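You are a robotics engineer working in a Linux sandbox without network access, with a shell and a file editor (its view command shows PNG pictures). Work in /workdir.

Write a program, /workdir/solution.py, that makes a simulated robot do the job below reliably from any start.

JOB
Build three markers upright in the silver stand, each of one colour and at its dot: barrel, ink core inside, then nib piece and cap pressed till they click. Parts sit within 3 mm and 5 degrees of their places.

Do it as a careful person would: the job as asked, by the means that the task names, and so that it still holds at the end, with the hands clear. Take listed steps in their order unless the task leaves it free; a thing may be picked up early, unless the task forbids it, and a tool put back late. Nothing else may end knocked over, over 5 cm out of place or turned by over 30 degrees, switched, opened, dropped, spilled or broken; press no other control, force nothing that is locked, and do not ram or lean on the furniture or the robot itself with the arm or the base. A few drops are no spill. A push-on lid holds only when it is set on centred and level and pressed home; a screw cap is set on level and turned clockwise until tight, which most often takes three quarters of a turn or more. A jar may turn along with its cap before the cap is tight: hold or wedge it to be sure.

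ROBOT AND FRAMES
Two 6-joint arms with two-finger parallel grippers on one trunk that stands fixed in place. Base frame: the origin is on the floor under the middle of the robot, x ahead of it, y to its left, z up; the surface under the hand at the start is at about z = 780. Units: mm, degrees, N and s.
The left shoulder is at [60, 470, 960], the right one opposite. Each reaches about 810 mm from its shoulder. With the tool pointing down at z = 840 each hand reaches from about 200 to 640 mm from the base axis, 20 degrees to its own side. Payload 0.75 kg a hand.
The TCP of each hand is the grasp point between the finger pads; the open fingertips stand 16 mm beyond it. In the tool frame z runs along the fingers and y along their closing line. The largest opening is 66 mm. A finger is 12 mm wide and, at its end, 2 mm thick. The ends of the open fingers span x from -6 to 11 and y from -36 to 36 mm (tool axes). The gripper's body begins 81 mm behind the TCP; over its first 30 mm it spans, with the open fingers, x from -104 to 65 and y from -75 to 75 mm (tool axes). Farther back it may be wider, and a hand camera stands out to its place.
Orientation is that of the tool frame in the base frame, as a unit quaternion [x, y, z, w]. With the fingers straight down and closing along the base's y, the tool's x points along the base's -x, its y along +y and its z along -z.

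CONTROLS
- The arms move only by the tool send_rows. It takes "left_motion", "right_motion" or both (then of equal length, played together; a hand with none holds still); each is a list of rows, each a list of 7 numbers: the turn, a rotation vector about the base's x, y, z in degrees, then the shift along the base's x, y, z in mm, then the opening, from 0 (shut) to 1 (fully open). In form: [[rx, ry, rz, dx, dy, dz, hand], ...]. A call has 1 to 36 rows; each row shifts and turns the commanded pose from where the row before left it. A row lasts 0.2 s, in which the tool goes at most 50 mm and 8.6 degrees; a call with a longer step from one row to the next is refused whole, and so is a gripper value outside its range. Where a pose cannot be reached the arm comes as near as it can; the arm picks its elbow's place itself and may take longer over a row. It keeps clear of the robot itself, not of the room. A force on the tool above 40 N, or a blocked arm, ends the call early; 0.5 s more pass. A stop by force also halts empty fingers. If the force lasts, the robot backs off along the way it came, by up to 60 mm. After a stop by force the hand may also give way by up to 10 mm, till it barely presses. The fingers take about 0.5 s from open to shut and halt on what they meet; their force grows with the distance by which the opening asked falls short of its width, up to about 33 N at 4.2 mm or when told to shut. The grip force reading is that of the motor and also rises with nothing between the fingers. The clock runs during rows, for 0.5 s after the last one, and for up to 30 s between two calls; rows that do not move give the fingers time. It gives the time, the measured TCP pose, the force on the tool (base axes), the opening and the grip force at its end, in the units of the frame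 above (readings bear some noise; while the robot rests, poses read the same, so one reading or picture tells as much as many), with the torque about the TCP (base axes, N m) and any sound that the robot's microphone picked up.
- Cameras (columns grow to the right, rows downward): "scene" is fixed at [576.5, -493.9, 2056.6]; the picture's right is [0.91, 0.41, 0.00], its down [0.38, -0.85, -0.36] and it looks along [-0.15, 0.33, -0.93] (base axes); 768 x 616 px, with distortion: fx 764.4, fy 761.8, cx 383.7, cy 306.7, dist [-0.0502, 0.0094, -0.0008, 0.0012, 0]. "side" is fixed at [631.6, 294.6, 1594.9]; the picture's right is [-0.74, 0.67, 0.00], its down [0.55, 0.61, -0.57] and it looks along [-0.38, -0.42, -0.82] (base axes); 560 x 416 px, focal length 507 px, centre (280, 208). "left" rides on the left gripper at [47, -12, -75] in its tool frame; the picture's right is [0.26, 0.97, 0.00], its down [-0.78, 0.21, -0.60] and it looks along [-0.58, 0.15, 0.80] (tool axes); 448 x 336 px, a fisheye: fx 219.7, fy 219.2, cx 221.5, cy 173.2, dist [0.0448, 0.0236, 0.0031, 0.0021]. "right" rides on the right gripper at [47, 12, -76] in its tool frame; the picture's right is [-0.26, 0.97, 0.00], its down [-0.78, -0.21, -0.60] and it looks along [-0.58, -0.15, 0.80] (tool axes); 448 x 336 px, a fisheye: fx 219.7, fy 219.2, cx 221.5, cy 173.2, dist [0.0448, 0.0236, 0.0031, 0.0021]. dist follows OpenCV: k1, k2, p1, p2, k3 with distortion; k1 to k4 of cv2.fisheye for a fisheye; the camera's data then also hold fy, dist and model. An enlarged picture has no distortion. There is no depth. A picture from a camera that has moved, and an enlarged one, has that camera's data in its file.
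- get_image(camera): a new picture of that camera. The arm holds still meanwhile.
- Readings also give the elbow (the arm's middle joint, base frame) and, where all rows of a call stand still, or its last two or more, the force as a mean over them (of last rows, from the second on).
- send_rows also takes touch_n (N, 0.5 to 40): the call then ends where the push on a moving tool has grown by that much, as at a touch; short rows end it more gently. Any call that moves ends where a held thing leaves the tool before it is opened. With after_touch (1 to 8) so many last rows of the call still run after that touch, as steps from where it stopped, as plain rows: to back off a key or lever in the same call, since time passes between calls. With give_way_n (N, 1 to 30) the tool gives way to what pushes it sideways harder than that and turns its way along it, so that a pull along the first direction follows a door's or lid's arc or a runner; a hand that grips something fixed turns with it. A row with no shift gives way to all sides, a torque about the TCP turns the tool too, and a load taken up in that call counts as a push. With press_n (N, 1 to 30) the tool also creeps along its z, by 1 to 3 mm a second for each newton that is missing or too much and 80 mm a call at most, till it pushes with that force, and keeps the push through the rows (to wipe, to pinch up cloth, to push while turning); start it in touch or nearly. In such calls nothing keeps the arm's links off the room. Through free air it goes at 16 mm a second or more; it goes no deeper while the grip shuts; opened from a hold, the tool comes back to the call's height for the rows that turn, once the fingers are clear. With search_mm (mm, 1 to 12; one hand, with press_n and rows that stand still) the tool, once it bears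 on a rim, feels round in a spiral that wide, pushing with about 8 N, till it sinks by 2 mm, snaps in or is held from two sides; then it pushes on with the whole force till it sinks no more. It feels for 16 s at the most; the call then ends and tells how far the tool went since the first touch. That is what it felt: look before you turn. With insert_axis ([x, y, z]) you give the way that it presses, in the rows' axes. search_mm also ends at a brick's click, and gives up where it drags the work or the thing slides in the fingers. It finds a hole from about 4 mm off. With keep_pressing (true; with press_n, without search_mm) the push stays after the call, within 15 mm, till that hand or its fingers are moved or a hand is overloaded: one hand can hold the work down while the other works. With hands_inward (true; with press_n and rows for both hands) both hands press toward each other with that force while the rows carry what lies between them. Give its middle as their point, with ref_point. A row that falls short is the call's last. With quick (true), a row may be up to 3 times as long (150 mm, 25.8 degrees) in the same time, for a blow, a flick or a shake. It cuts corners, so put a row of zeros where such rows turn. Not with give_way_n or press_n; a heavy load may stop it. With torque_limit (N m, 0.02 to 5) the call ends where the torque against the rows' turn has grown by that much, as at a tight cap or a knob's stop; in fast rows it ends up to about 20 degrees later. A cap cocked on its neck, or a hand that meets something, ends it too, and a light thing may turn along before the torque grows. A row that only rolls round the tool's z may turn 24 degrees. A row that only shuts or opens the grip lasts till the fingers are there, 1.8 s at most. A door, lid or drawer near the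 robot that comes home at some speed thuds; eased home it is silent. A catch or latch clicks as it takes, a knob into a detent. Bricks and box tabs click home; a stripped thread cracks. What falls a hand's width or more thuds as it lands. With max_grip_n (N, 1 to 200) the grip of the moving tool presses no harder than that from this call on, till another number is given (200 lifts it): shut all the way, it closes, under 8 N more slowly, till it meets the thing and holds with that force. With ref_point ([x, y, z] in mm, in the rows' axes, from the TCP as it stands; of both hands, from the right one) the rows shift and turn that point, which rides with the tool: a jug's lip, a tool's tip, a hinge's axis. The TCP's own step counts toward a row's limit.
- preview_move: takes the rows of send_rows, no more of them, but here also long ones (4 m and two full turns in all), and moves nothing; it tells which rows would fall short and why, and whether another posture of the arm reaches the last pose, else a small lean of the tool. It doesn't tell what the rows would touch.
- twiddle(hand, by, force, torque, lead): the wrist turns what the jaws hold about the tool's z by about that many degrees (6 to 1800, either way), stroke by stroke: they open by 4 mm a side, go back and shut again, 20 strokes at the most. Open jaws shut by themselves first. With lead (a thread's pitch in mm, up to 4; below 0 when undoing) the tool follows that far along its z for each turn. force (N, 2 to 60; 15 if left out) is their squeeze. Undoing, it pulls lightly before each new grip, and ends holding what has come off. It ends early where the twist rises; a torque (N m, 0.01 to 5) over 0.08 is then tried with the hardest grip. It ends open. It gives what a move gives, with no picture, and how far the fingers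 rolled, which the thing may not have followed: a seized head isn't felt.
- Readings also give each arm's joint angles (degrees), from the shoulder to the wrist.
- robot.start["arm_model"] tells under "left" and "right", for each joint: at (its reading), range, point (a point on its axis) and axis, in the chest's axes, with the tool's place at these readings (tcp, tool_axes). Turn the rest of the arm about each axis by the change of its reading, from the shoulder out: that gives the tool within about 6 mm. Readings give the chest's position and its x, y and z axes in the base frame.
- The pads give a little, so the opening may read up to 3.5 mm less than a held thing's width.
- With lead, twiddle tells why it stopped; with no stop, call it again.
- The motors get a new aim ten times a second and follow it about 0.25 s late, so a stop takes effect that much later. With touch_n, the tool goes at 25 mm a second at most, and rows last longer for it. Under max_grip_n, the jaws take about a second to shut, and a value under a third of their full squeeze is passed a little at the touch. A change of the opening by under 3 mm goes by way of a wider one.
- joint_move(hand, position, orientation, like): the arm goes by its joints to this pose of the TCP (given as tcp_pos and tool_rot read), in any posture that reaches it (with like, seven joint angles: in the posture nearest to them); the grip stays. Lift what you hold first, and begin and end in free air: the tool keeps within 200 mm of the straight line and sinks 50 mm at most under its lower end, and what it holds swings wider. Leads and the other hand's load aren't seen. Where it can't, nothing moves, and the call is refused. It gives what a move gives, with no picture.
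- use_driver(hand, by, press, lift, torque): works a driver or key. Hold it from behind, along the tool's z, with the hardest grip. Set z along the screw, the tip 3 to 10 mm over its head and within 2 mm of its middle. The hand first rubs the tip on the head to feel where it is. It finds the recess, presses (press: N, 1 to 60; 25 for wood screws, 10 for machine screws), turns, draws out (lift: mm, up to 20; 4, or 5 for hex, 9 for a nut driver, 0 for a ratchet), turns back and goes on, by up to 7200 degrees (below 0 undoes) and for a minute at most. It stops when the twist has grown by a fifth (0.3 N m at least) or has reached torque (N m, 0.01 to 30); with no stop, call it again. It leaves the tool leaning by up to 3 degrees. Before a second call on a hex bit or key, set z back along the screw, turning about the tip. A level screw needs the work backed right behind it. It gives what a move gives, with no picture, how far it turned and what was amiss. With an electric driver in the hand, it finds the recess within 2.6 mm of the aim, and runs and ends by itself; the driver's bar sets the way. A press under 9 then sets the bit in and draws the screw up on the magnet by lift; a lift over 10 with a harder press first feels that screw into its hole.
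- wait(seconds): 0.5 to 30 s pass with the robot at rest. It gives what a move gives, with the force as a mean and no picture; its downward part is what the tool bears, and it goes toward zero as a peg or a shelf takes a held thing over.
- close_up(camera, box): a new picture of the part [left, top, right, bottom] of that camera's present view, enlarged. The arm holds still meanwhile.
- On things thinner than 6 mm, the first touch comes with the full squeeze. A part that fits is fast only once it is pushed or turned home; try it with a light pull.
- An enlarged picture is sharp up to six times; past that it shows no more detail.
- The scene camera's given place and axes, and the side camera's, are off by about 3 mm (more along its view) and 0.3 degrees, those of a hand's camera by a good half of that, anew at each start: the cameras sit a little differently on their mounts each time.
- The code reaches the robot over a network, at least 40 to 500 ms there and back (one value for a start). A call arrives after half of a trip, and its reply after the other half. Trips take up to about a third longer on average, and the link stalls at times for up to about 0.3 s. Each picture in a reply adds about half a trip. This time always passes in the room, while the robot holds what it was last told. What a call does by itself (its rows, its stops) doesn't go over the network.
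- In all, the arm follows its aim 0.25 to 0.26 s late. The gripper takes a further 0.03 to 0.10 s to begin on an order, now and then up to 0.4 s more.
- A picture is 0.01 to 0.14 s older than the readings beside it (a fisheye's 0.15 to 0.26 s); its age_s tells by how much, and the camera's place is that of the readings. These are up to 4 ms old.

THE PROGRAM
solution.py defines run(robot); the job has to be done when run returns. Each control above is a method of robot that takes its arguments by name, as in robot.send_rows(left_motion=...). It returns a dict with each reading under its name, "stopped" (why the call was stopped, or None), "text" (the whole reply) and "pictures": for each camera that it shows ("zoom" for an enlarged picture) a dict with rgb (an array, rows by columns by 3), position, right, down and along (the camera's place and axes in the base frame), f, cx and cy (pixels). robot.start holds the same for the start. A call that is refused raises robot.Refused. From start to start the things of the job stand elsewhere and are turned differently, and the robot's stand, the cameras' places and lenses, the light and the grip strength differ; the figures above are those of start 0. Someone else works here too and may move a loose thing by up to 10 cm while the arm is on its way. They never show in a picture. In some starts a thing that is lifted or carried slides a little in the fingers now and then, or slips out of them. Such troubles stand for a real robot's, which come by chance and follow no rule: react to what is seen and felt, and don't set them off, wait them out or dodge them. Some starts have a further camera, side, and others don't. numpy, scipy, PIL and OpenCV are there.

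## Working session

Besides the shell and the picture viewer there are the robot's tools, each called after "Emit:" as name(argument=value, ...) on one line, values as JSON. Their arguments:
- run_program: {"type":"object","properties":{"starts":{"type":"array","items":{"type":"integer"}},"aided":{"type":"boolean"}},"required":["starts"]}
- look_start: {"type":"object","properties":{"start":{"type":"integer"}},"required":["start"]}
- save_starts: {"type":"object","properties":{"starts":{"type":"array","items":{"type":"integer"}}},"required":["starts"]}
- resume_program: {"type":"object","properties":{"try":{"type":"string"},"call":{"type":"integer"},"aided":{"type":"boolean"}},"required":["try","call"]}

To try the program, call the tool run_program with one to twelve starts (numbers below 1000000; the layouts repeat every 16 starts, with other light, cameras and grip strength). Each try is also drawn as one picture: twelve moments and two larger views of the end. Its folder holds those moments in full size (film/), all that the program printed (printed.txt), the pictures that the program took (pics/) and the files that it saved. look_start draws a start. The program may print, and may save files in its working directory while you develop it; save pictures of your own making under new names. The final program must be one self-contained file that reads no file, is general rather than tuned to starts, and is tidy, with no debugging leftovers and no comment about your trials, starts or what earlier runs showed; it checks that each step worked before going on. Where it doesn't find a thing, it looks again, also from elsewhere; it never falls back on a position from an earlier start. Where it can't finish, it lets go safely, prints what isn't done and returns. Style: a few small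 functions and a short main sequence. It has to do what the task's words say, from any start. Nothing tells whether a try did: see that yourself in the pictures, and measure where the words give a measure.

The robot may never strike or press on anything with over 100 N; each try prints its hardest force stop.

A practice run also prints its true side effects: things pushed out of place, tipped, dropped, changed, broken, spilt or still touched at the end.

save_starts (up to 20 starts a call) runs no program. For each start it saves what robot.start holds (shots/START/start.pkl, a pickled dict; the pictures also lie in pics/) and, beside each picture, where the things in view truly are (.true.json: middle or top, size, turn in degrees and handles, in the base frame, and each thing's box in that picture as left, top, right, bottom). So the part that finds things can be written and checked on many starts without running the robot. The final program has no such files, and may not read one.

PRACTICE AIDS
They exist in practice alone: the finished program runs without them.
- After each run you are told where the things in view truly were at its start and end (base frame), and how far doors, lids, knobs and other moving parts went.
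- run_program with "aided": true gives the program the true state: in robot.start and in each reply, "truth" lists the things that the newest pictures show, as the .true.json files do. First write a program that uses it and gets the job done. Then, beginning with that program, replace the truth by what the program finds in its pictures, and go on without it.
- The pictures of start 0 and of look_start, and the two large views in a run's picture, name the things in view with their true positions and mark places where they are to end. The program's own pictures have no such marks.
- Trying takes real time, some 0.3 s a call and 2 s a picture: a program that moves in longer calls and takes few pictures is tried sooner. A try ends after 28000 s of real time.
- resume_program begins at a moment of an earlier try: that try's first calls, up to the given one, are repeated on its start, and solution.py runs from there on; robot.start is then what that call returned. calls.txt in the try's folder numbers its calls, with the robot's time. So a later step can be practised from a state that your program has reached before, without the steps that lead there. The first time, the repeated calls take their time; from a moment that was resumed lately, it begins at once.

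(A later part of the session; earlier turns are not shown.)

```bash
cd /workdir && python3 dev/brief.py 041 | cut -c1-170 | head -70; cat dev/brief.py | head -50
```

```text
== 041_start214
 cal left res [.11, .09, .15, .09, .12, .13, .09] shift [-4, 0, -1]
 cal right res [.13, .21, .14, .12, .18, .13, .1] shift [-1, 3, -2]
 ids core1.0 cap.94 cap1.0 core1.0 cap.99 core1.0 barrel.98 barrel1.0 barrel.98 nib.81 nib.85 nib.91 , missing []
 70 t183 L c0.2 red barrel g23 s.94 u1 l-1.9 gap11.9 | m.98/0/1 u5 l-2.0 k.95 in ok.99/5.
 93 t234 L c1.3 purple barrel g30 s.94 u1 l-1.5 gap12.2 | m.97/1/2 u2 l0.8 k.97 in ok.99/4.
 114 t287 R c1.8 blue barrel g38 s.92 u2 l0.9 gap11.9 | m.92/2/2 u1 l1.7 k.91 in ok.99/3.
 138 t348 R c0.0 blue core g7 s1.00 u1 l1.1 gap7.2 | m1.00/2/1 u2 l-0.6 k1.00 in ok.00/30.
 160 t401 R c0.2 purple core g15 s1.00 u1 l0.9 gap7.0 | m1.00/1/2 u2 l-3.0 k1.00 in ok.02/24.
 181 t450 R c0.8 red core g30 s1.00 u1 l-0.7 gap7.1 | m1.00/1/3 u3 l-3.7 k1.00 in ok.00/0.
 203 t503 R c0.5 purple nib g30 s.78 u1 l-2.2 gap8.4 | m.93/1/1 u2 l1.4 k.96 in snap p2 p0 ok.94/4.
 226 t554 L c0.9 red nib g23 s.82 u2 l1.3 l1.1 gap8.7 | m.92/1/2 u1 l-2.2 k.72 in snap p2 p0 ok.95/5.
 250 t610 R c1.6 blue nib g38 s.89 u1 l-3.3 gap8.8 | m.87/2/2 u1 l-0.3 k.76 in snap p1 p0 ok.96/4.
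 271 t664 R c0.2 blue cap g7 s.48 u2 l2.0 l0.7 gap12.9 | m1.00/2/2 u2 l-1.4 k.96 in snap p3 p0 ok.96/3.
 297 t725 R c0.4 purple cap g15 s.96 u2 l-0.1 gap12.8 | m.99/2/2 u5 l-3.7 k.95 in snap p2 p0 ok1.00/3.
 324 t788 L c0.4 red cap g23 s1.00 u1 l0.2 gap12.7 | m.90/1/1 u2 l2.1 k.93 in snap p3 p0 ok1.00/4.
== 041_start215
 cal left res [.13, .27, .11, .17, .13, .09, .22] shift [-7, 0, 0]
 cal right res [.15, .24, .13, .23, .31, .29, .16] shift [-10, 0, -1]
 ids core1.0 core.96 core.96 cap1.0 cap1.0 cap1.0 barrel.98 barrel.97 barrel.94 nib.82 nib.88 nib.8 , missing []
 67 t174 L c0.0 red barrel g7 s.91 u1 l0.1 gap11.8 | m.94/2/1 u4 l-1.4 k.93 in ok.99/4.
 89 t219 L c0.1 purple barrel g15 s.95 u2 l0.8 gap12.1 | m.98/1/1 u3 l-1.1 k.94 in ok1.00/4.
 112 t272 L c0.2 blue barrel g23 s.89 u1 l1.5 l0.6 gap12.1 | m.93/1/3 u2 l1.4 k.88 in ok.98/4.
 134 t325 R c0.4 blue core g23 s1.00 u1 l1.7 l0.5 gap7.5 | m1.00/1/2 u2 l-2.6 k1.00 in ok.05/2.
 156 t375 R c1.0 purple core g38 s1.00 u1 l-0.6 gap7.3 | m1.00/1/2 u2 l-0.9 k1.00 in ok.04/6.
 177 t424 R c2.4 red core g45 s1.00 u1 l-0.7 gap7.4 | m1.00/0/1 u1 l-2.1 k1.00 in ok.07/2.
 199 t476 L c0.1 purple nib g15 s.74 u2 l0.1 gap8.7 | m.79/1/1 u1 l2.2 k.91 in snap p2 p0 ok.75/5.
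 222 t526 L c0.2 red nib g0 s.76 u1 l0.8 gap8.6 | m.73/1/2 u2 l-0.6 k.76 in snap p2 p0 ok.87/4.
 245 t580 L c1.0 blue nib g23 s.70 u1 l-1.1 gap8.5 | m.84/1/1 u2 l1.6 k.76 in snap p3 p0 ok.85/5.
 269 t633 L c0.1 purple cap g23 s.83 u2 l1.0 gap12.9 | m.90/1/2 u2 l-0.2 k.96 in snap p3 p0 ok.85/4.
 294 t686 L c0.2 red cap g23 s.82 u1 l-1.7 gap12.9 | m1.00/1/1 u1 l-0.0 k.98 in snap p3 p0 ok1.00/4.
 317 t737 R c1.1 blue cap g23 s1.00 u1 l-0.4 gap12.8 | m.99/2/1 u3 l0.5 k.96 in snap p3 p0 ok1.00/3.
== 041_start217
 cal left res [.09, .11, .15, .1, .19, .14, .1] shift [7, 3, -2]
 cal right res [.1, .14, .06, .09, .11, .1, .11] shift [3, 1, -2]
 ids cap1.0 core1.0 cap1.0 cap.97 core1.0 core1.0 barrel.99 barrel.99 barrel.96 nib.72 nib.79 nib.77 , missing []
 76 t211 L c0.0 red barrel g7 s.87 u1 l0.4 gap12.0 | m.94/2/1 u2 l-0.1 k.91 in ok.99/4.
 96 t258 L c0.1 purple barrel g15 s.96 u1 l0.7 gap12.4 | m.97/1/1 u2 l-0.1 k.95 in ok1.00/4.
 117 t312 L c0.6 blue barrel g23 s.90 u2 l1.1 gap11.8 | m.95/1/3 u1 l0.9 k.88 in ok.98/4.
 139 t368 R c0.1 blue core g15 s1.00 u1 l-1.2 gap7.2 | m1.00/0/2 u5 l-0.2 k1.00 in ok.05/2.
 163 t427 R c0.2 purple core g23 s1.00 u1 l-0.0 gap7.3 | m1.00/1/2 u3 l-2.7 k1.00 in ok.05/0.
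 185 t481 R c1.1 red core g30 s1.00 u1 l-0.1 gap7.4 | m.99/1/1 u2 l-0.8 k.99 in ok.05/0.
 206 t533 L c0.2 red nib g7 s.69 u1 l-0.1 gap8.3 | m.81/1/1 u2 l0.8 k.74 in snap p2 p0 ok.81/5.
 229 t589 L c0.4 purple nib g15 s.75 u1 l-0.1 gap8.3 | m.86/1/3 u5 l-2.8 k.72 in snap p1 p0 ok.84/4.
 254 t653 L c1.2 blue nib g30 s.76 u2 l0.4 gap8.5 | m.86/1/1 u4 l-1.2 k.65 in snap p1 p0 ok.82/5.
 279 t718 L c0.5 red cap g23 s.75 u1 l-1.7 gap12.8 | m.99/2/1 u3 l0.0 k.97 in snap p3 p0 ok1.00/3.
 304 t779 R c0.7 purple cap g15 s.96 u1 l2.4 l0.7 gap12.8 | m.86/0/3 u1 l-1.1 k.89 in snap p3 p0 ok.85/5.
 328 t836 R c0.7 blue cap g7 s.97 u1 l0.8 gap13.0 | m1.00/1/2 u1 l-2.5 k.94 in snap p3 p0 ok1.00/3.
== 041_start218
 cal left res [.14, .16, .16, .08, .15, .18, .18] shift [3, -3, 5]
 cal right res [.17, .11, .1, .1, .1, .1, .24] shift [-3, -2, 0]
 ids cap.96 cap1.0 cap1.0 core1.0 core1.0 core1.0 barrel.99 barrel.98 nib.71 barrel.97 nib.93 nib.77 , missing []
 69 t206 L c0.1 red barrel g15 s.90 u1 l0.8 gap12.0 | m.96/2/0 u2 l-2.1 k.93 in ok.98/4.
 89 t258 L c0.6 purple barrel g23 s.98 u1 l1.3 l0.9 gap11.8 | m.98/2/1 u4 l-0.8 k.97 in ok.99/4.
 114 t325 R c1.1 blue barrel g30 s.94 u2 l0.9 gap11.7 | m.96/2/1 u1 l2.3 k.91 in ok.99/3.
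 135 t386 R c0.0 blue core g0 s1.00 u1 l0.6 gap7.5 | m1.00/2/3 u5 l-1.9 k1.00 in ok.04/32.
 159 t450 R c0.1 purple core g15 s1.00 u1 l0.3 gap6.9 | m1.00/2/2 u1 l-1.4 k1.00 in ok.04/22.
 179 t503 R c0.5 red core g23 s1.00 u1 l-0.0 gap7.1 | m.97/2/2 u2 l-1.1 k.97 in ok.03/20.
 200 t560 R c0.3 blue nib g23 s.76 u1 l-2.1 gap8.6 | m.88/2/2 u3 l2.2 k.88 in snap p1 p0 ok.94/5.
 223 t620 L c0.5 red nib g15 s.86 u2 l1.3 l1.1 gap8.4 | m.91/1/2 u1 l-0.1 k.71 in snap p2 p0 ok.92/5.
 247 t686 L c0.9 purple nib g30 s.90 u1 l0.5 gap7.9 | m.91/1/1 u6 l-2.1 k.73 in snap p2 p0 ok.88/5.
 274 t759 R c0.1 blue cap g0 s1.00 u3 l0.8 gap13.2 | m.96/2/3 u3 l-0.8 k.97 in snap p2 p0 ok.97/3.
 300 t828 R c0.2 purple cap g7 s.93 u1 l0.3 gap12.8 | m.99/2/1 u2 l-2.6 k.99 in snap p2 p0 ok1.00/4.
 323 t890 R c1.0 red cap g15 s1.00 u1 l-0.3 gap12.8 | m.93/2/2 u2 l-4.0 k.87 in snap p3 p0 ok1.00/3.
== 041_start221
 cal left res [.1, .07, .12, .15, .15, .07, .13] shift [-4, 10, 0]
 cal right res [.13, .41, .2, .23, .14, .28, .16] shift [-4, 12, 0]
 ids core1.0 core1.0 core1.0 barrel.95 cap1.0 cap1.0 cap1.0 nib.87 barrel.97 barrel.96 nib.74 nib.78 , missing []
 69 t168 R c0.3 blue barrel g23 s.91 u1 l2.2 l1.9 l1.6 gap12.0 | m.97/2/2 u6 l6.8 NO m.90/1/1 u8 l1.0 k.94 in ok.99/4.
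 109 t256 R c0.9 red barrel g30 s.94 u2 l-1.8 gap11.7 | m.97/1/1 u4 l1.0 k.97 in ok.96/3.
# one line per part from a run's log
import sys,glob,re
for d in sorted(glob.glob(f'/workdir/runs/{sys.argv[1]}*')):
    print('==',d.split('/')[-1]); line=''; ids=[]
    for l in open(d+'/log.txt'):
        l=re.sub(r'\s+',' ',l).replace('[ ','[').replace(' ]',']'); m=re.match(r'\[(\d+) t(\d+) r\d+\] (.*)',l)
        if not m: continue
        t,s=m[2],m[3].strip(); f=lambda p:(re.search(p,s) or [0,'?'])[1]
        if s.startswith('cal '): print(' cal',s.split()[1],'res',f(r'\] (\[.*?\]) tips').replace('0.','.'),'shift',[round(float(x)) for x in f(r'(?:left|right) \[(.*?)\]').split()[12:15]])
        elif s.startswith('identify'): ids.append('None' if '-> None' in s else f(r'-> \w+ (\w+)')+('~' if ' mid ' in s else '')+f(r"others \[\('\w+', [\w.]+, ([\d.]+)").lstrip('0'))
        elif s.startswith('end shades'): ids.append(s)
        elif s.startswith('survey done'): print(' ids',' '.join(ids),s[11:]); ids=[]
        elif s.startswith('PICK'):
            if line: print(line)
            line=f" {m[1]} t{t} {s.split()[1][0].upper()} c{f(r'cost ([-.0-9]+)')} {'MOVE ' if 'MOVE' in s else ''}{f(r'(\w+ \w+) foot')}{'~' if ' mid ' in s else ''} g{f(r'grasp tilt (-?[0-9]+)')}"
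        elif re.match(r'fit \d+ pick',s): line+=' s'+s.split()[3].lstrip('0')
        elif s.startswith('line_up'): line+=' u'+s.split()[1]
        elif s.startswith('lower'): line+=' l'+s.split()[4]
        elif s.startswith('picked'): line+=' gap'+f(r'gap ([\d.]+)')+' |'
        elif s.startswith('own sees'): line+=' m'+f(r'score ([\d.]+)').lstrip('0')+'/%.0f'%max(abs(float(x)) for x in f(r'watcher shift \[(.*?)\]').split())+'/%.0f'%max(abs(float(x)) for x in f(r'change \[(.*?)\]').split())
        elif s.startswith('check'): line+=' k'+f(r'score ([\d.]+)').lstrip('0')
        elif s.startswith('entered'): line+=' NO' if 'None' in s else ' in'
        elif s.startswith('press'): line+=' p'+s.split()[1]
        elif s.startswith('seated'): line+='' if 'True' in s else ' UNSEATED'
        elif s.startswith('!'): line+=' '+s[2:].replace('send_rows ','').replace('heard: ','').strip()[:90]
        elif re.match(r'fit \d+ ok',s): line+=' ok'+s.split()[3].lstrip('0')+'/'+f(r'moved \[\S+ \S+ (\S+)\]')
        elif s.startswith(('TROUBLE','REFUSED','put down')): line+=' '+s[:100]
    print(line)
```

View /workdir/runs/041_start228/film.png

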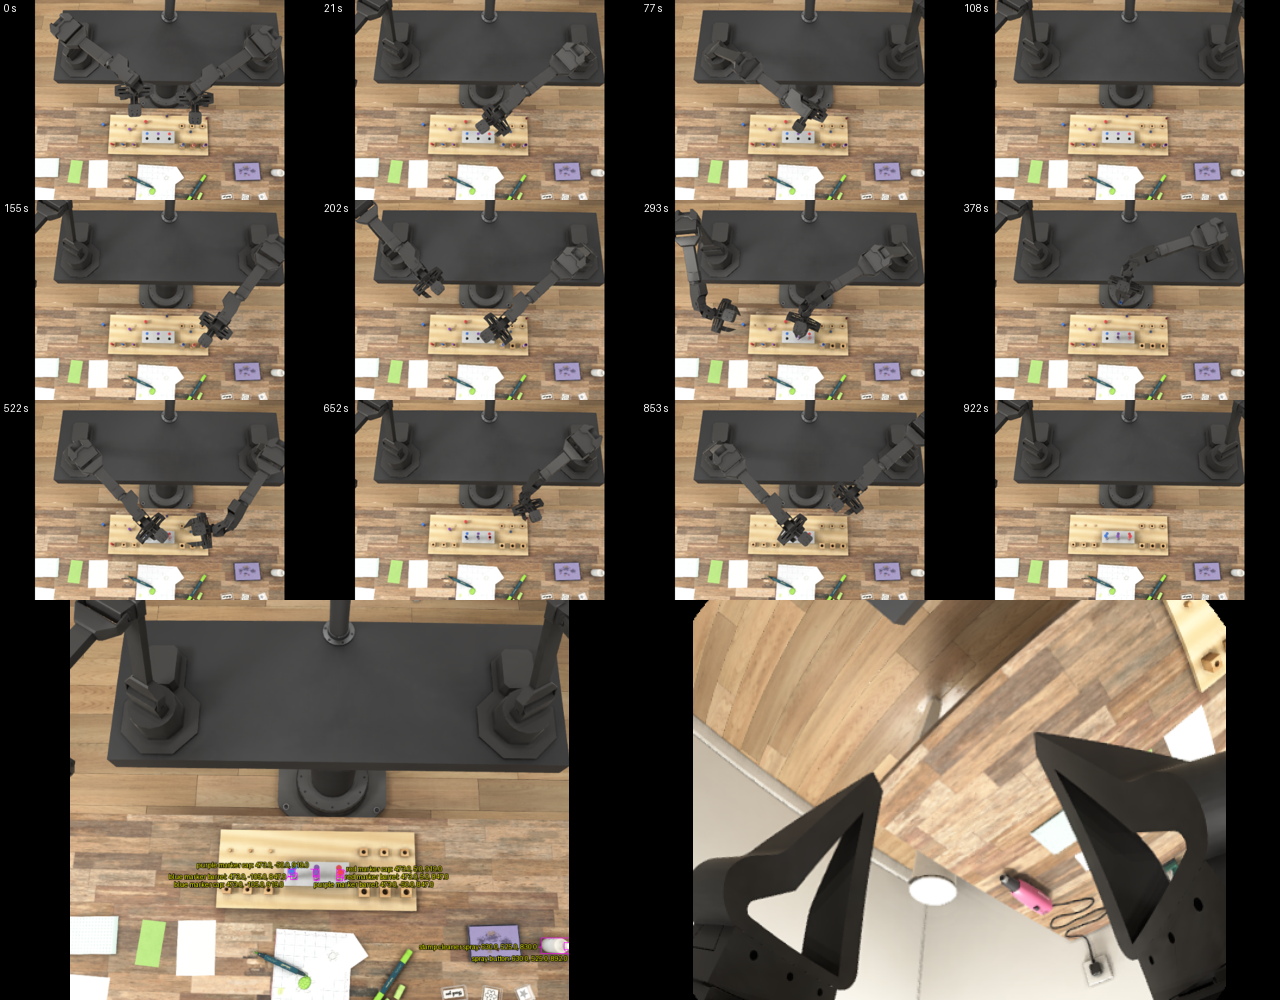

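Emit:
run_program(starts=[480000,371203,52811,9612,777775,64004,250005,8808,131070,999995,43219,610012])

```text
start 480000: the program ran to its end; ended at 990 s after 349 calls; force stops 0; side effects: none; picture: runs/042_start480000/film.png
truly, at the start (base frame, mm): red marker barrel middle [505.0, 20.0, 841.0], turned -90.0 degrees; red ink core middle [505.0, -372.0, 830.0], turned -90.0 degrees; purple marker barrel middle [505.0, 72.0, 841.0], turned -90.0 degrees; purple ink core middle [505.0, -268.0, 830.0], turned -90.0 degrees; blue marker barrel middle [505.0, -32.0, 841.0], turned -90.0 degrees; blue ink core middle [505.0, -320.0, 830.0], turned -90.0 degrees; red nib piece middle [428.0, 149.0, 786.0], turned -151.0 degrees; red marker cap middle [397.0, -227.0, 808.0], turned -134.0 degrees; purple nib piece middle [387.0, -55.0, 809.0], turned -56.0 degrees; purple marker cap middle [371.0, -313.0, 808.0], turned 104.0 degrees; blue nib piece middle [393.0, -6.0, 809.0], turned 152.0 degrees; blue marker cap middle [416.0, -443.0, 798.0], turned 62.0 degrees; marker stand middle [465.0, -150.0, 808.0], turned -90.0 degrees; marker parts board middle [450.0, -150.0, 796.0], turned -90.0 degrees; dark green fine tip cap middle [659.0, 72.0, 787.0], turned 54.0 degrees; dark green marker middle [721.0, 28.0, 787.0], turned -126.0 degrees
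truly, at the end (base frame, mm): red marker barrel middle [473.0, -95.0, 847.0], turned -132.0 degrees; red ink core middle [473.0, -95.0, 848.0], turned -58.0 degrees; purple marker barrel middle [473.0, -150.0, 847.0], turned -143.0 degrees; purple ink core middle [473.0, -151.0, 848.0], turned -74.0 degrees; blue marker barrel middle [473.0, -205.0, 847.0], turned -142.0 degrees; blue ink core middle [473.0, -206.0, 848.0], turned -67.0 degrees; red nib piece middle [473.0, -95.0, 907.0], turned -13.0 degrees; red marker cap middle [473.0, -95.0, 919.0], turned -164.0 degrees; purple nib piece middle [473.0, -150.0, 907.0], turned -65.0 degrees; purple marker cap middle [473.0, -150.0, 919.0], turned 113.0 degrees; blue nib piece middle [473.0, -205.0, 907.0], turned 111.0 degrees; blue marker cap middle [473.0, -205.0, 919.0], turned 91.0 degrees; stamp cleaner spray middle [630.0, 425.0, 830.0], turned -90.0 degrees
239 110 990 3268

start 371203: the program ran to its end; ended at 1179 s after 391 calls; force stops 0; side effects: none; picture: runs/042_start371203/film.png
truly, at the start (base frame, mm): red marker barrel middle [505.0, 170.0, 841.0], turned -90.0 degrees; red ink core middle [505.0, -222.0, 830.0], turned -90.0 degrees; purple marker barrel middle [505.0, 222.0, 841.0], turned -90.0 degrees; purple ink core middle [505.0, -118.0, 830.0], turned -90.0 degrees; blue marker barrel middle [505.0, 118.0, 841.0], turned -90.0 degrees; blue ink core middle [505.0, -170.0, 830.0], turned -90.0 degrees; red nib piece middle [435.0, 306.0, 786.0], turned 23.0 degrees; red marker cap middle [328.0, -133.0, 798.0], turned 1.0 degrees; purple nib piece middle [364.0, 109.0, 809.0], turned -105.0 degrees; purple marker cap middle [332.0, -179.0,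 787.0], turned 91.0 degrees; blue nib piece middle [445.0, 196.0, 809.0], turned -68.0 degrees; blue marker cap middle [320.0, -202.0, 798.0], turned 91.0 degrees; marker stand middle [465.0, 0.0, 808.0], turned -90.0 degrees; marker parts board middle [450.0, 0.0, 796.0], turned -90.0 degrees; light green marker middle [676.0, -96.0, 790.0], turned 157.0 degrees; white card panel middle [648.0, -295.0, 780.0]
truly, at the end (base frame, mm): red marker barrel middle [473.0, 55.0, 847.0], turned -117.0 degrees; red ink core middle [473.0, 55.0, 848.0], turned -109.0 degrees; purple marker barrel middle [473.0, 0.0, 847.0], turned -101.0 degrees; purple ink core middle [473.0, 1.0, 848.0], turned -98.0 degrees; blue marker barrel middle [473.0, -55.0, 847.0], turned -37.0 degrees; blue ink core middle [473.0, -55.0, 848.0], turned -80.0 degrees; red nib piece middle [473.0, 55.0, 907.0], turned -101.0 degrees; red marker cap middle [473.0, 55.0, 919.0], turned -20.0 degrees; purple nib piece middle [473.0, 0.0, 907.0], turned -116.0 degrees; purple marker cap middle [473.0, 0.0, 919.0], turned -37.0 degrees; blue nib piece middle [473.0, -55.0, 907.0], turned -158.0 degrees; blue marker cap middle [473.0, -55.0, 919.0], turned 33.0 degrees; stamp cleaner spray middle [630.0, 575.0, 830.0], turned -90.0 degrees; dotted embossing plate middle [625.0, -575.0, 783.0], turned -88.0 degrees
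270 121 1179 3518

start 52811: the program ran to its end; ended at 981 s after 375 calls; force stops 0; side effects: none; picture: runs/042_start52811/film.png
truly, at the start (base frame, mm): red marker barrel middle [455.0, 20.0, 841.0], turned -90.0 degrees; red ink core middle [455.0, -372.0, 830.0], turned -90.0 degrees; purple marker barrel middle [455.0, 72.0, 841.0], turned -90.0 degrees; purple ink core middle [455.0, -268.0, 830.0], turned -90.0 degrees; blue marker barrel middle [455.0, -32.0, 841.0], turned -90.0 degrees; blue ink core middle [455.0, -320.0, 830.0], turned -90.0 degrees; red nib piece middle [302.0, 75.0, 809.0], turned -53.0 degrees; red marker cap middle [316.0, -226.0, 808.0], turned 148.0 degrees; purple nib piece middle [307.0, -121.0, 809.0], turned 82.0 degrees; purple marker cap middle [282.0, -296.0, 787.0], turned -90.0 degrees; blue nib piece middle [321.0, 41.0, 809.0], turned -147.0 degrees; blue marker cap middle [366.0, -420.0, 787.0], turned -5.0 degrees; marker stand middle [415.0, -150.0, 808.0], turned -90.0 degrees; marker parts board middle [400.0, -150.0, 796.0], turned -90.0 degrees; dark green fine tip cap middle [609.0, 72.0, 787.0], turned 54.0 degrees; dark green marker middle [671.0, 28.0, 787.0], turned -126.0 degrees
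truly, at the end (base frame, mm): red marker barrel middle [423.0, -95.0, 847.0], turned -122.0 degrees; red ink core middle [422.0, -95.0, 848.0], turned -56.0 degrees; purple marker barrel middle [423.0, -150.0, 847.0], turned -142.0 degrees; purple ink core middle [422.0, -150.0, 848.0], turned -76.0 degrees; blue marker barrel middle [423.0, -205.0, 847.0], turned -109.0 degrees; blue ink core middle [423.0, -205.0, 848.0], turned -78.0 degrees; red nib piece middle [423.0, -95.0, 907.0], turned -73.0 degrees; red marker cap middle [423.0, -95.0, 919.0], turned 148.0 degrees; purple nib piece middle [423.0, -150.0, 907.0], turned 73.0 degrees; purple marker cap middle [423.0, -150.0, 919.0], turned 71.0 degrees; blue nib piece middle [423.0, -205.0, 907.0], turned -179.0 degrees; blue marker cap middle [423.0, -205.0, 919.0], turned 36.0 degrees; spray button middle [580.0, 425.0, 892.0], slid to -0.0 (shut 0.0, open 6.0); stamp cleaner spray middle [580.0, 425.0, 830.0], turned -90.0 degrees; green card strip middle [590.0, -560.0, 780.0]; dotted embossing plate middle [575.0, -725.0, 783.0], turned -88.0 degrees
truly, parts that move: spray button slides from 0 (shut) to 6 (open) mm: -0 at the start, -0 to -0 on the way, -0 at the end
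262 113 981 3275

start 9612: the program ran to its end; ended at 956 s after 357 calls; force stops 0; side effects: none; picture: runs/042_start9612/film.png
truly, at the start (base frame, mm): red marker barrel middle [555.0, 120.0, 841.0], turned -90.0 degrees; red ink core middle [555.0, -272.0, 830.0], turned -90.0 degrees; purple marker barrel middle [555.0, 172.0, 841.0], turned -90.0 degrees; purple ink core middle [555.0, -168.0, 830.0], turned -90.0 degrees; blue marker barrel middle [555.0, 68.0, 841.0], turned -90.0 degrees; blue ink core middle [555.0, -220.0, 830.0], turned -90.0 degrees; red nib piece middle [487.0, 198.0, 809.0], turned 107.0 degrees; red marker cap middle [421.0, -101.0, 808.0], turned -116.0 degrees; purple nib piece middle [452.0, -23.0, 809.0], turned -173.0 degrees; purple marker cap middle [372.0, -189.0, 798.0], turned 136.0 degrees; blue nib piece middle [392.0, 84.0, 798.0], turned 81.0 degrees; blue marker cap middle [387.0, -308.0, 787.0], turned -56.0 degrees; marker stand middle [515.0, -50.0, 808.0], turned -90.0 degrees; marker parts board middle [500.0, -50.0, 796.0], turned -90.0 degrees; gift box lid middle [675.0, 690.0, 816.0], turned -84.0 degrees; gift box middle [675.0, 690.0, 800.0], turned -84.0 degrees
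truly, at the end (base frame, mm): red marker barrel middle [523.0, 5.0, 847.0], turned -120.0 degrees; red ink core middle [522.0, 5.0, 848.0], turned -111.0 degrees; purple marker barrel middle [523.0, -50.0, 847.0], turned -139.0 degrees; purple ink core middle [523.0, -50.0, 848.0], turned -97.0 degrees; blue marker barrel middle [524.0, -105.0, 847.0], turned -27.0 degrees; blue ink core middle [523.0, -105.0, 848.0], turned -90.0 degrees; red nib piece middle [523.0, 5.0, 907.0], turned 32.0 degrees; red marker cap middle [523.0, 5.0, 919.0], turned 174.0 degrees; purple nib piece middle [523.0, -50.0, 907.0], turned -148.0 degrees; purple marker cap middle [523.0, -50.0, 919.0], turned 76.0 degrees; blue nib piece middle [524.0, -105.0, 907.0], turned 61.0 degrees; blue marker cap middle [524.0, -105.0, 919.0], turned 82.0 degrees
truly, parts that move: spray button slides from 0 (shut) to 6 (open) mm: -0 at the start, -0 to -0 on the way, -0 at the end
246 111 956 3222

start 777775: the program ran to its end; ended at 1078 s after 372 calls; force stops 0; side effects: none; picture: runs/042_start777775/film.png
truly, at the start (base frame, mm): red marker barrel middle [505.0, 70.0, 841.0], turned -90.0 degrees; red ink core middle [505.0, -322.0, 830.0], turned -90.0 degrees; purple marker barrel middle [505.0, 122.0, 841.0], turned -90.0 degrees; purple ink core middle [505.0, -218.0, 830.0], turned -90.0 degrees; blue marker barrel middle [505.0, 18.0, 841.0], turned -90.0 degrees; blue ink core middle [505.0, -270.0, 830.0], turned -90.0 degrees; red nib piece middle [417.0, 161.0, 790.0], turned 58.0 degrees; red marker cap middle [381.0, -175.0, 808.0], turned -32.0 degrees; purple nib piece middle [434.0, 52.0, 809.0], turned 38.0 degrees; purple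 marker cap middle [328.0, -267.0, 798.0], turned -97.0 degrees; blue nib piece middle [393.0, 92.0, 809.0], turned 94.0 degrees; blue marker cap middle [391.0, -383.0, 798.0], turned -166.0 degrees; marker stand middle [465.0, -100.0, 808.0], turned -90.0 degrees; marker parts board middle [450.0, -100.0, 796.0], turned -90.0 degrees; white card panel middle [648.0, -395.0, 780.0]; dark green fine tip cap middle [659.0, 122.0, 787.0], turned 54.0 degrees
truly, at the end (base frame, mm): red marker barrel middle [473.0, -45.0, 847.0], turned -122.0 degrees; red ink core middle [473.0, -45.0, 848.0], turned -27.0 degrees; purple marker barrel middle [473.0, -100.0, 847.0], turned -10.0 degrees; purple ink core middle [473.0, -100.0, 848.0], turned -79.0 degrees; blue marker barrel middle [473.0, -155.0, 847.0], turned -147.0 degrees; blue ink core middle [473.0, -156.0, 848.0], turned -68.0 degrees; red nib piece middle [473.0, -45.0, 907.0], turned 134.0 degrees; red marker cap middle [473.0, -45.0, 919.0], turned 40.0 degrees; purple nib piece middle [473.0, -100.0, 907.0], turned 28.0 degrees; purple marker cap middle [473.0, -100.0, 919.0], turned -26.0 degrees; blue nib piece middle [473.0, -155.0, 907.0], turned 34.0 degrees; blue marker cap middle [473.0, -155.0, 919.0], turned -104.0 degrees; spray button middle [630.0, 475.0, 892.0], slid to -0.0 (shut 0.0, open 6.0); gift box lid middle [625.0, 640.0, 816.0], turned -84.0 degrees; gift box middle [625.0, 640.0, 800.0], turned -84.0 degrees; stamp cleaner spray middle [630.0, 475.0, 830.0], turned -90.0 degrees
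truly, parts that move: spray button slides from 0 (shut) to 6 (open) mm: -0 at the start, -0 to -0 on the way, -0 at the end
260 112 1077 3394

start 64004: the simulator could not run this start; take another

start 250005: the program ran to its end; ended at 1042 s after 356 calls; force stops 0; side effects: none; picture: runs/042_start250005/film.png
truly, at the start (base frame, mm): red marker barrel middle [455.0, 170.0, 841.0], turned -90.0 degrees; red ink core middle [455.0, -222.0, 830.0], turned -90.0 degrees; purple marker barrel middle [455.0, 222.0, 841.0], turned -90.0 degrees; purple ink core middle [455.0, -118.0, 830.0], turned -90.0 degrees; blue marker barrel middle [455.0, 118.0, 841.0], turned -90.0 degrees; blue ink core middle [455.0, -170.0, 830.0], turned -90.0 degrees; red nib piece middle [291.0, 283.0, 798.0], turned -52.0 degrees; red marker cap middle [278.0, -94.0, 798.0], turned 149.0 degrees; purple nib piece middle [305.0, 126.0, 809.0], turned 77.0 degrees; purple marker cap middle [395.0, -190.0, 808.0], turned -163.0 degrees; blue nib piece middle [268.0, 152.0, 798.0], turned -128.0 degrees; blue marker cap middle [283.0, -262.0, 798.0], turned 13.0 degrees; marker stand middle [415.0, 0.0, 808.0], turned -90.0 degrees; marker parts board middle [400.0, 0.0, 796.0], turned -90.0 degrees; light green marker middle [626.0, -96.0, 790.0], turned 157.0 degrees; white card panel middle [598.0, -295.0, 780.0]
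truly, at the end (base frame, mm): red marker barrel middle [423.0, 54.0, 847.0], turned -113.0 degrees; red ink core middle [423.0, 55.0, 848.0], turned -113.0 degrees; purple marker barrel middle [423.0, 0.0, 847.0], turned -133.0 degrees; purple ink core middle [423.0, -1.0, 848.0], turned -103.0 degrees; blue marker barrel middle [423.0, -55.0, 847.0], turned -149.0 degrees; blue ink core middle [422.0, -56.0, 848.0], turned -70.0 degrees; red nib piece middle [423.0, 54.0, 907.0], turned -123.0 degrees; red marker cap middle [423.0, 54.0, 919.0], turned 168.0 degrees; purple nib piece middle [423.0, 0.0, 907.0], turned 36.0 degrees; purple marker cap middle [423.0, 0.0, 919.0], turned 161.0 degrees; blue nib piece middle [423.0, -55.0, 907.0], turned -125.0 degrees; blue marker cap middle [423.0, -55.0, 919.0], turned -38.0 degrees; dotted embossing plate middle [575.0, -575.0, 783.0], turned -88.0 degrees; stamp scrubber middle [575.0, 440.0, 786.0], turned -88.0 degrees
truly, parts that move: spray button slides from 0 (shut) to 6 (open) mm: -0 at the start, -0 to -0 on the way, -0 at the end
245 111 1042 3362

start 8808: the program ran to its end; ended at 907 s after 341 calls; force stops 0; side effects: none; picture: runs/042_start8808/film.png
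truly, at the start (base frame, mm): red marker barrel middle [555.0, 220.0, 841.0], turned -90.0 degrees; red ink core middle [555.0, -172.0, 830.0], turned -90.0 degrees; purple marker barrel middle [555.0, 272.0, 841.0], turned -90.0 degrees; purple ink core middle [555.0, -68.0, 830.0], turned -90.0 degrees; blue marker barrel middle [555.0, 168.0, 841.0], turned -90.0 degrees; blue ink core middle [555.0, -120.0, 830.0], turned -90.0 degrees; red nib piece middle [373.0, 236.0, 798.0], turned 166.0 degrees; red marker cap middle [408.0, -3.0, 808.0], turned 79.0 degrees; purple nib piece middle [464.0, 121.0, 809.0], turned 158.0 degrees; purple marker cap middle [385.0, -141.0, 798.0], turned -102.0 degrees; blue nib piece middle [416.0, 190.0, 809.0], turned -155.0 degrees; blue marker cap middle [446.0, -181.0, 808.0], turned -143.0 degrees; marker stand middle [515.0, 50.0, 808.0], turned -90.0 degrees; marker parts board middle [500.0, 50.0, 796.0], turned -90.0 degrees; dark green fine tip cap middle [709.0, 272.0, 787.0], turned 54.0 degrees; light green marker middle [726.0, -46.0, 790.0], turned 157.0 degrees
truly, at the end (base frame, mm): red marker barrel middle [523.0, 105.0, 847.0], turned -109.0 degrees; red ink core middle [523.0, 106.0, 848.0], turned -11.0 degrees; purple marker barrel middle [523.0, 50.0, 847.0], turned -120.0 degrees; purple ink core middle [523.0, 50.0, 848.0], turned -31.0 degrees; blue marker barrel middle [523.0, -5.0, 847.0], turned -42.0 degrees; blue ink core middle [523.0, -5.0, 848.0], turned -110.0 degrees; red nib piece middle [523.0, 105.0, 907.0], turned 107.0 degrees; red marker cap middle [523.0, 105.0, 919.0], turned 89.0 degrees; purple nib piece middle [523.0, 50.0, 907.0], turned 119.0 degrees; purple marker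 cap middle [523.0, 50.0, 919.0], turned -72.0 degrees; blue nib piece middle [523.0, -5.0, 907.0], turned 125.0 degrees; blue marker cap middle [523.0, -5.0, 919.0], turned -177.0 degrees; spray button middle [680.0, 625.0, 892.0], slid to -0.0 (shut 0.0, open 6.0)
truly, parts that move: spray button slides from 0 (shut) to 6 (open) mm: -0 at the start, -0 to -0 on the way, -0 at the end
232 109 907 3140

start 131070: the simulator could not run this start; take another

start 999995: the simulator could not run this start; take another

start 43219: the program ran to its end; ended at 1047 s after 364 calls; force stops 0; side effects: none; picture: runs/042_start43219/film.png
truly, at the start (base frame, mm): red marker barrel middle [505.0, 170.0, 841.0], turned -90.0 degrees; red ink core middle [505.0, -222.0, 830.0], turned -90.0 degrees; purple marker barrel middle [505.0, 222.0, 841.0], turned -90.0 degrees; purple ink core middle [505.0, -118.0, 830.0], turned -90.0 degrees; blue marker barrel middle [505.0, 118.0, 841.0], turned -90.0 degrees; blue ink core middle [505.0, -170.0, 830.0], turned -90.0 degrees; red nib piece middle [435.0, 306.0, 786.0], turned 23.0 degrees; red marker cap middle [328.0, -133.0, 798.0], turned 1.0 degrees; purple nib piece middle [364.0, 109.0, 809.0], turned -105.0 degrees; purple marker cap middle [332.0, -179.0, 787.0], turned 91.0 degrees; blue nib piece middle [445.0, 196.0, 809.0], turned -68.0 degrees; blue marker cap middle [320.0, -202.0, 798.0], turned 91.0 degrees; marker stand middle [465.0, 0.0, 808.0], turned -90.0 degrees; marker parts board middle [450.0, 0.0, 796.0], turned -90.0 degrees; light green marker middle [676.0, -96.0, 790.0], turned 157.0 degrees; white card panel middle [648.0, -295.0, 780.0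]
truly, at the end (base frame, mm): red marker barrel middle [473.0, 55.0, 847.0], turned -119.0 degrees; red ink core middle [473.0, 54.0, 848.0], turned -133.0 degrees; purple marker barrel middle [473.0, 0.0, 847.0], turned -62.0 degrees; purple ink core middle [473.0, 1.0, 848.0], turned -96.0 degrees; blue marker barrel middle [473.0, -55.0, 847.0], turned -39.0 degrees; blue ink core middle [473.0, -55.0, 848.0], turned -80.0 degrees; red nib piece middle [473.0, 55.0, 907.0], turned 111.0 degrees; red marker cap middle [473.0, 55.0, 919.0], turned -18.0 degrees; purple nib piece middle [473.0, 0.0, 907.0], turned -60.0 degrees; purple marker cap middle [473.0, 0.0, 919.0], turned -21.0 degrees; blue nib piece middle [473.0, -55.0, 907.0], turned -160.0 degrees; blue marker cap middle [473.0, -55.0, 919.0], turned 40.0 degrees; stamp cleaner spray middle [630.0, 575.0, 830.0], turned -90.0 degrees
253 111 1047 3326

start 610012: the program ran to its end; ended at 960 s after 364 calls; force stops 0; side effects: none; picture: runs/042_start610012/film.png
truly, at the start (base frame, mm): red marker barrel middle [555.0, 120.0, 841.0], turned -90.0 degrees; red ink core middle [555.0, -272.0, 830.0], turned -90.0 degrees; purple marker barrel middle [555.0, 172.0, 841.0], turned -90.0 degrees; purple ink core middle [555.0, -168.0, 830.0], turned -90.0 degrees; blue marker barrel middle [555.0, 68.0, 841.0], turned -90.0 degrees; blue ink core middle [555.0, -220.0, 830.0], turned -90.0 degrees; red nib piece middle [487.0, 198.0, 809.0], turned 107.0 degrees; red marker cap middle [421.0, -101.0, 808.0], turned -117.0 degrees; purple nib piece middle [452.0, -23.0, 809.0], turned -173.0 degrees; purple marker cap middle [372.0, -189.0, 798.0], turned 136.0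 degrees; blue nib piece middle [392.0, 84.0, 798.0], turned 81.0 degrees; blue marker cap middle [387.0, -308.0, 787.0], turned -56.0 degrees; marker stand middle [515.0, -50.0, 808.0], turned -90.0 degrees; marker parts board middle [500.0, -50.0, 796.0], turned -90.0 degrees
truly, at the end (base frame, mm): red marker barrel middle [524.0, 5.0, 847.0], turned -122.0 degrees; red ink core middle [523.0, 6.0, 848.0], turned -89.0 degrees; purple marker barrel middle [523.0, -50.0, 847.0], turned -139.0 degrees; purple ink core middle [524.0, -50.0, 848.0], turned -77.0 degrees; blue marker barrel middle [523.0, -105.0, 847.0], turned -31.0 degrees; blue ink core middle [523.0, -106.0, 848.0], turned -77.0 degrees; red nib piece middle [524.0, 5.0, 907.0], turned 36.0 degrees; red marker cap middle [524.0, 5.0, 919.0], turned 173.0 degrees; purple nib piece middle [523.0, -50.0, 907.0], turned -150.0 degrees; purple marker cap middle [523.0, -50.0, 919.0], turned 75.0 degrees; blue nib piece middle [523.0, -105.0, 907.0], turned 46.0 degrees; blue marker cap middle [523.0, -105.0, 919.0], turned 67.0 degrees; spray button middle [680.0, 525.0, 892.0], slid to -0.0 (shut 0.0, open 6.0)
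truly, parts that move: spray button slides from 0 (shut) to 6 (open) mm: -0 at the start, -0 to -0 on the way, -0 at the end
250 114 960 3206
```

```bash
cd /workdir; ls -d runs/042*; for s in 64004 131070 999995; do ls runs/042_start$s 2>/dev/null | head; tail -3 runs/042_start$s/log.txt 2>/dev/null; done; python3 dev/brief.py 042 | grep -E '==|NO|TROUBLE|UNSEAT|pop|None|MOVE|~' | cut -c1-330; cat runs/042*/printed.txt; df -h . | tail -1; free -g; du -sh runs
```

```text
runs/042_start131070
runs/042_start250005
runs/042_start371203
runs/042_start43219
runs/042_start480000
runs/042_start52811
runs/042_start610012
runs/042_start64004
runs/042_start777775
runs/042_start8808
runs/042_start9612
runs/042_start999995
f002_id.pkl
f003_id.pkl
f004_id.pkl
f005_id.pkl
f006_id.pkl
f007_id.pkl
f008_id.pkl
f009_id.pkl
f010_id.pkl
f011_id.pkl
[318 t774 r2543] DONE blue nib 
[319 t774 r2547]    fit 054 ok 0.97 blue nib foot [ 475.4  -101.93  888.  ] lean [0. 0.] moved [-0.26 -0.61  5.  ] 
[319 t774 r2548] PICK right cost 0.5  blue cap foot [ 406.4  -325.41  780.91] lean [ 0.43 -0.24] grasp tilt 15 
f002_id.pkl
f003_id.pkl
f004_id.pkl
f005_id.pkl
f006_id.pkl
f007_id.pkl
f008_id.pkl
f009_id.pkl
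f010_id.pkl
f011_id.pkl
[266 t677 r1123]    lower 1 calls; left 1.1 at [440.14 168.51 818.51] push 2.6
[268 t682 r1130]    picked left p [440.85 169.09 854.52] q [ 25.88  28.59  98.62  48.31  47.28 -93.88] aim-q [-0.04 -1.59 -0.27 -0.17  0.12  0.38] gap 8.4 push -0.5
[270 t695 r1150]    watcher [ 351.71 -185.43  966.28] sight [ 0.64  0.67 -0.38] own [ 0.45 -0.53 -0.71] holder q [ 50.09  43.48  51.91   8.33  48.12 -11.17]
f002_end.pkl
f003_id.pkl
f004_end.pkl
f005_id.pkl
f006_id.pkl
f007_id.pkl
f008_id.pkl
f009_id.pkl
f010_id.pkl
f011_id.pkl
[285 t853 r2548]    seated True off [ 0.47  0.07 -9.26] push 5.7
[287 t860 r2569] DONE red nib 
[288 t860 r2620]    fit 052 ok 0.92 red nib foot [ 422.76 -100.99  887.  ] lean [0. 0.] moved [-0.56 -0.36  4.  ] 
== 042_start131070
== 042_start250005
 89 t250 L c0.3 purple barrel g23 s.97 u1 l-1.3 gap11.7 | m.98/1/2 u1 l6.8 NO m.97/1/2 u6 l0.4 k.96 in ok.99/4.
 207 t562 L c0.8 red nib g15 s.74 u1 l-0.1 gap8.5 | m.90/2/1 u2 l2.7 NO m.90/2/1 u1 l0.8 k.88 in snap p0 p0 ok.78/5.
== 042_start371203
 ids end shades [66. 70. 72.] 101.0 cap~.82 cap1.0 cap1.0 core1.0 core1.0 core1.0 barrel.98 barrel.97 barrel.96 nib.83 nib~.87 nib.82 , missing []
 71 t211 L c0.2 red barrel g23 s.93 u2 l-0.4 gap11.8 | m.98/1/2 u2 l5.4 NO m.97/1/1 u3 l1.7 k.95 in ok.99/4.
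 121 t341 L c2.8 blue barrel g45 s.96 u1 l-1.2 gap12.3 | m.97/2/2 u2 l6.0 NO m.94/2/2 u5 l5.0 NO m.97/2/1 u3 l5.1 NO m.94/2/1 u1 l1.7 k.96 in ok1.00/4.
 285 t780 L c14.5 red nib~ g68 s.82 u2 l1.2 gap8.4 | m.86/1/3 u2 l-0.1 k.77 in snap p1 p0 ok.97/4.
 361 t1080 R c12.3 purple cap~ g68 s.98 u2 l1.4 l0.6 gap12.6 | m.95/0/4 u2 l-3.4 k.85 in snap p3 p0 ok.82/5.
== 042_start43219
 ids end shades [85. 90. 93.] 137.0 cap~.83 cap1.0 cap1.0 core1.0 core1.0 core1.0 barrel.98 barrel.98 barrel.96 nib.8 nib.74 nib~.75 , missing []
 260 t675 L c14.0 red nib~ g68 s.71 u1 l-0.0 gap8.0 | m.88/1/3 u2 l-1.8 k.84 in snap p2 p0 ok.94/4.
 337 t958 R c10.1 purple cap~ g68 s1.00 u1 l0.9 gap13.1 | m.96/1/1 u1 l-0.8 k.92 in snap p4 p0 ok.83/3.
== 042_start480000
 ids cap1.0 cap1.0 core1.0 core1.0 barrel.97 core1.0 cap1.0 nib.82 None barrel.98 nib.8 barrel1.0 nib~.75 , missing []
 202 t520 R c0.0 purple nib g7 s.76 u1 l0.0 gap8.4 | m.86/0/0 u1 l3.5 NO m.89/0/1 u1 l0.8 k.82 in snap p2 p0 ok.88/4.
 251 t636 L c18.4 red nib~ g83 s.72 u1 l-0.7 gap8.6 | m.76/2/4 u1 l-2.1 k.65 in snap p1 p0 ok.98/4.
== 042_start52811
 ids end shades [70. 73. 77.] 177.0 cap~1.0 end shades [120. 123. 128.] 191.0 cap~1.0 barrel.96 cap1.0 core1.0 core1.0 core1.0 nib.89 None barrel.97 barrel.99 nib.86 nib.86 , missing []
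 102 t258 R c0.6 red barrel g30 s.95 u1 l0.5 gap12.0 | m.98/2/1 u2 l5.0 NO m.97/2/1 u2 l0.9 k.97 in ok.98/4.
 309 t735 R c9.8 blue cap~ g53 s1.00 u3 l2.9 l2.9 l2.9 gap13.0 | m.97/1/3 u6 l-0.4 k.98 in snap p4 p0 ok.96/4.
 344 t885 R c10.6 purple cap~ g68 s1.00 u1 l1.4 l0.7 gap13.0 | m.77/2/1 u4 l-1.8 k.61 in snap p3 p0 ok.63/2.
== 042_start610012
 ids end shades [94. 97. 102.] 222.5 cap~1.0 cap1.0 core1.0 core1.0 core1.0 cap1.0 nib.85 barrel.98 barrel.98 barrel.98 nib.86 nib.89 , missing []
 116 t274 L c9.5 blue barrel g68 s.98 u1 l-1.4 gap11.6 | m.96/2/3 u2 l7.7 NO m.95/2/3 u4 l-1.3 k.94 in ok1.00/5.
 334 t870 R c12.7 blue cap~ g-82 s1.00 u1 l1.8 l1.7 l1.7 gap13.3 | m.86/1/3 u2 l-0.8 k.51 in snap p3 p0 ok.79/4.
== 042_start64004
 88 t213 L c2.3 purple barrel g45 s.96 u1 l0.1 gap11.9 | m.96/1/4 u1 l5.4 NO m.96/1/2 u3 l0.5 k.98 in ok.95/4.
 120 t286 L c5.2 blue barrel g60 s.94 u1 l-0.4 gap11.8 | m.98/1/3 u6 l8.4 NO m.94/2/2 u1 l5.7 NO m.99/1/0 u2 l6.5 NO m.98/1/1 u2 l-0.2 k.97 in ok.99/4.
 290 t699 R c3.5 blue nib g45 s.89 u1 l-1.0 gap8.3 | m.92/2/1 u1 l2.8 NO m.89/2/1 u1 l2.3 k.92 in snap p3 p0 ok.97/5.
== 042_start777775
 ids core1.0 cap1.0 cap1.0 cap1.0 core1.0 core1.0 barrel1.0 barrel.99 barrel.97 nib.87 nib.77 nib~.75 , missing []
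 71 t201 L c1.2 red barrel g38 s.97 u1 l-1.6 gap11.5 | m.86/2/2 u1 l5.4 NO m.92/2/1 u6 l0.0 k.90 in ok.99/4.
 263 t695 L c7.0 red nib~ g53 s.78 u1 l6.8 l3.4 l2.9 gap8.3 | m.85/2/4 u1 l1.0 k.89 in snap p2 p0 ok.89/4.
== 042_start8808
== 042_start9612
 ids end shades [92. 95. 99.] 213.0 cap~1.0 core1.0 cap1.0 core1.0 core1.0 cap1.0 nib.9 barrel.97 barrel.99 barrel.98 nib.84 nib.88 , missing []
 327 t864 R c12.7 blue cap~ g-82 s1.00 u1 l1.4 l1.3 l1.3 gap12.7 | m.85/1/2 u2 l-1.1 k.50 in snap p3 p0 ok.81/5.
== 042_start999995
 ids end shades [125.92 131. 136.] 206.5 cap~1.0 end shades [82. 84. 87.] 187.0 cap~1.0 core1.0 core1.0 cap1.0 core1.0 barrel.95 nib.82 barrel.98 barrel.98 nib.8 nib.84 , missing []
 74 t219 R c0.3 blue barrel g23 s.87 u2 l0.1 gap12.2 | m.96/1/2 u4 l4.5 NO m.96/1/1 u2 l1.3 k.96 in ok.99/3.
245 111 1042 3362
270 121 1179 3518
253 111 1047 3326
239 110 990 3268
262 113 981 3275
250 114 960 3206
260 112 1077 3394
232 109 907 3140
246 111 956 3222
/dev/vda        252G  7.5G   74G  10% /
               total        used        free      shared  buff/cache   available
Mem:               3           0           3           0           0           3
Swap:              0           0           0
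5.7G	runs
```

```bash
cd /workdir && for s in 64004 131070 999995 8808; do ls -l --time-style=full-iso runs/042_start$s/log.txt; ls runs/042_start$s | grep -v -E 'pkl|jpg'; head -1 runs/042_start$s/log.txt | cut -c1-100; done; dmesg 2>/dev/null | grep -i -E 'oom|killed' | tail -8; uptime; free -m
```

```text
-rw-r--r-- 1 agent agent 27155 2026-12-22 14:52:56.205992417 +0000 runs/042_start64004/log.txt
log.txt
pics
printed.txt
solution.py
[6 t15 r21] stand [467.32 -46.36 825.  ] 0.3530180324087695 {'red': array([474.98,   8.69, 825.  ]),
-rw-r--r-- 1 agent agent 22208 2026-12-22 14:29:37.934055212 +0000 runs/042_start131070/log.txt
log.txt
pics
printed.txt
solution.py
[6 t12 r18] stand [459.95   9.56 825.  ] 0.1647742964639605 {'red': array([467.8 ,  64.59, 825.  ]),
-rw-r--r-- 1 agent agent 24913 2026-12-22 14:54:08.805989157 +0000 runs/042_start999995/log.txt
log.txt
pics
printed.txt
solution.py
[6 t15 r24] stand [ 415.22 -155.61  825.  ] -0.10707502890221576 {'red': array([ 423.32, -100.63,  8
-rw-r--r-- 1 agent agent 30956 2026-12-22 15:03:29.705963968 +0000 runs/042_start8808/log.txt
calls.txt
film
film.png
log.txt
pics
printed.txt
solution.py
[6 t14 r22] stand [519.81  47.32 825.  ] 0.21815171472701425 {'red': array([527.6 , 102.35, 825.  ])
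 15:11:54 up  2:59,  0 users,  load average: 0.19, 2.61, 9.89
               total        used        free      shared  buff/cache   available
Mem:            3984         352        3167          13         697        3632
Swap:              0           0           0
```

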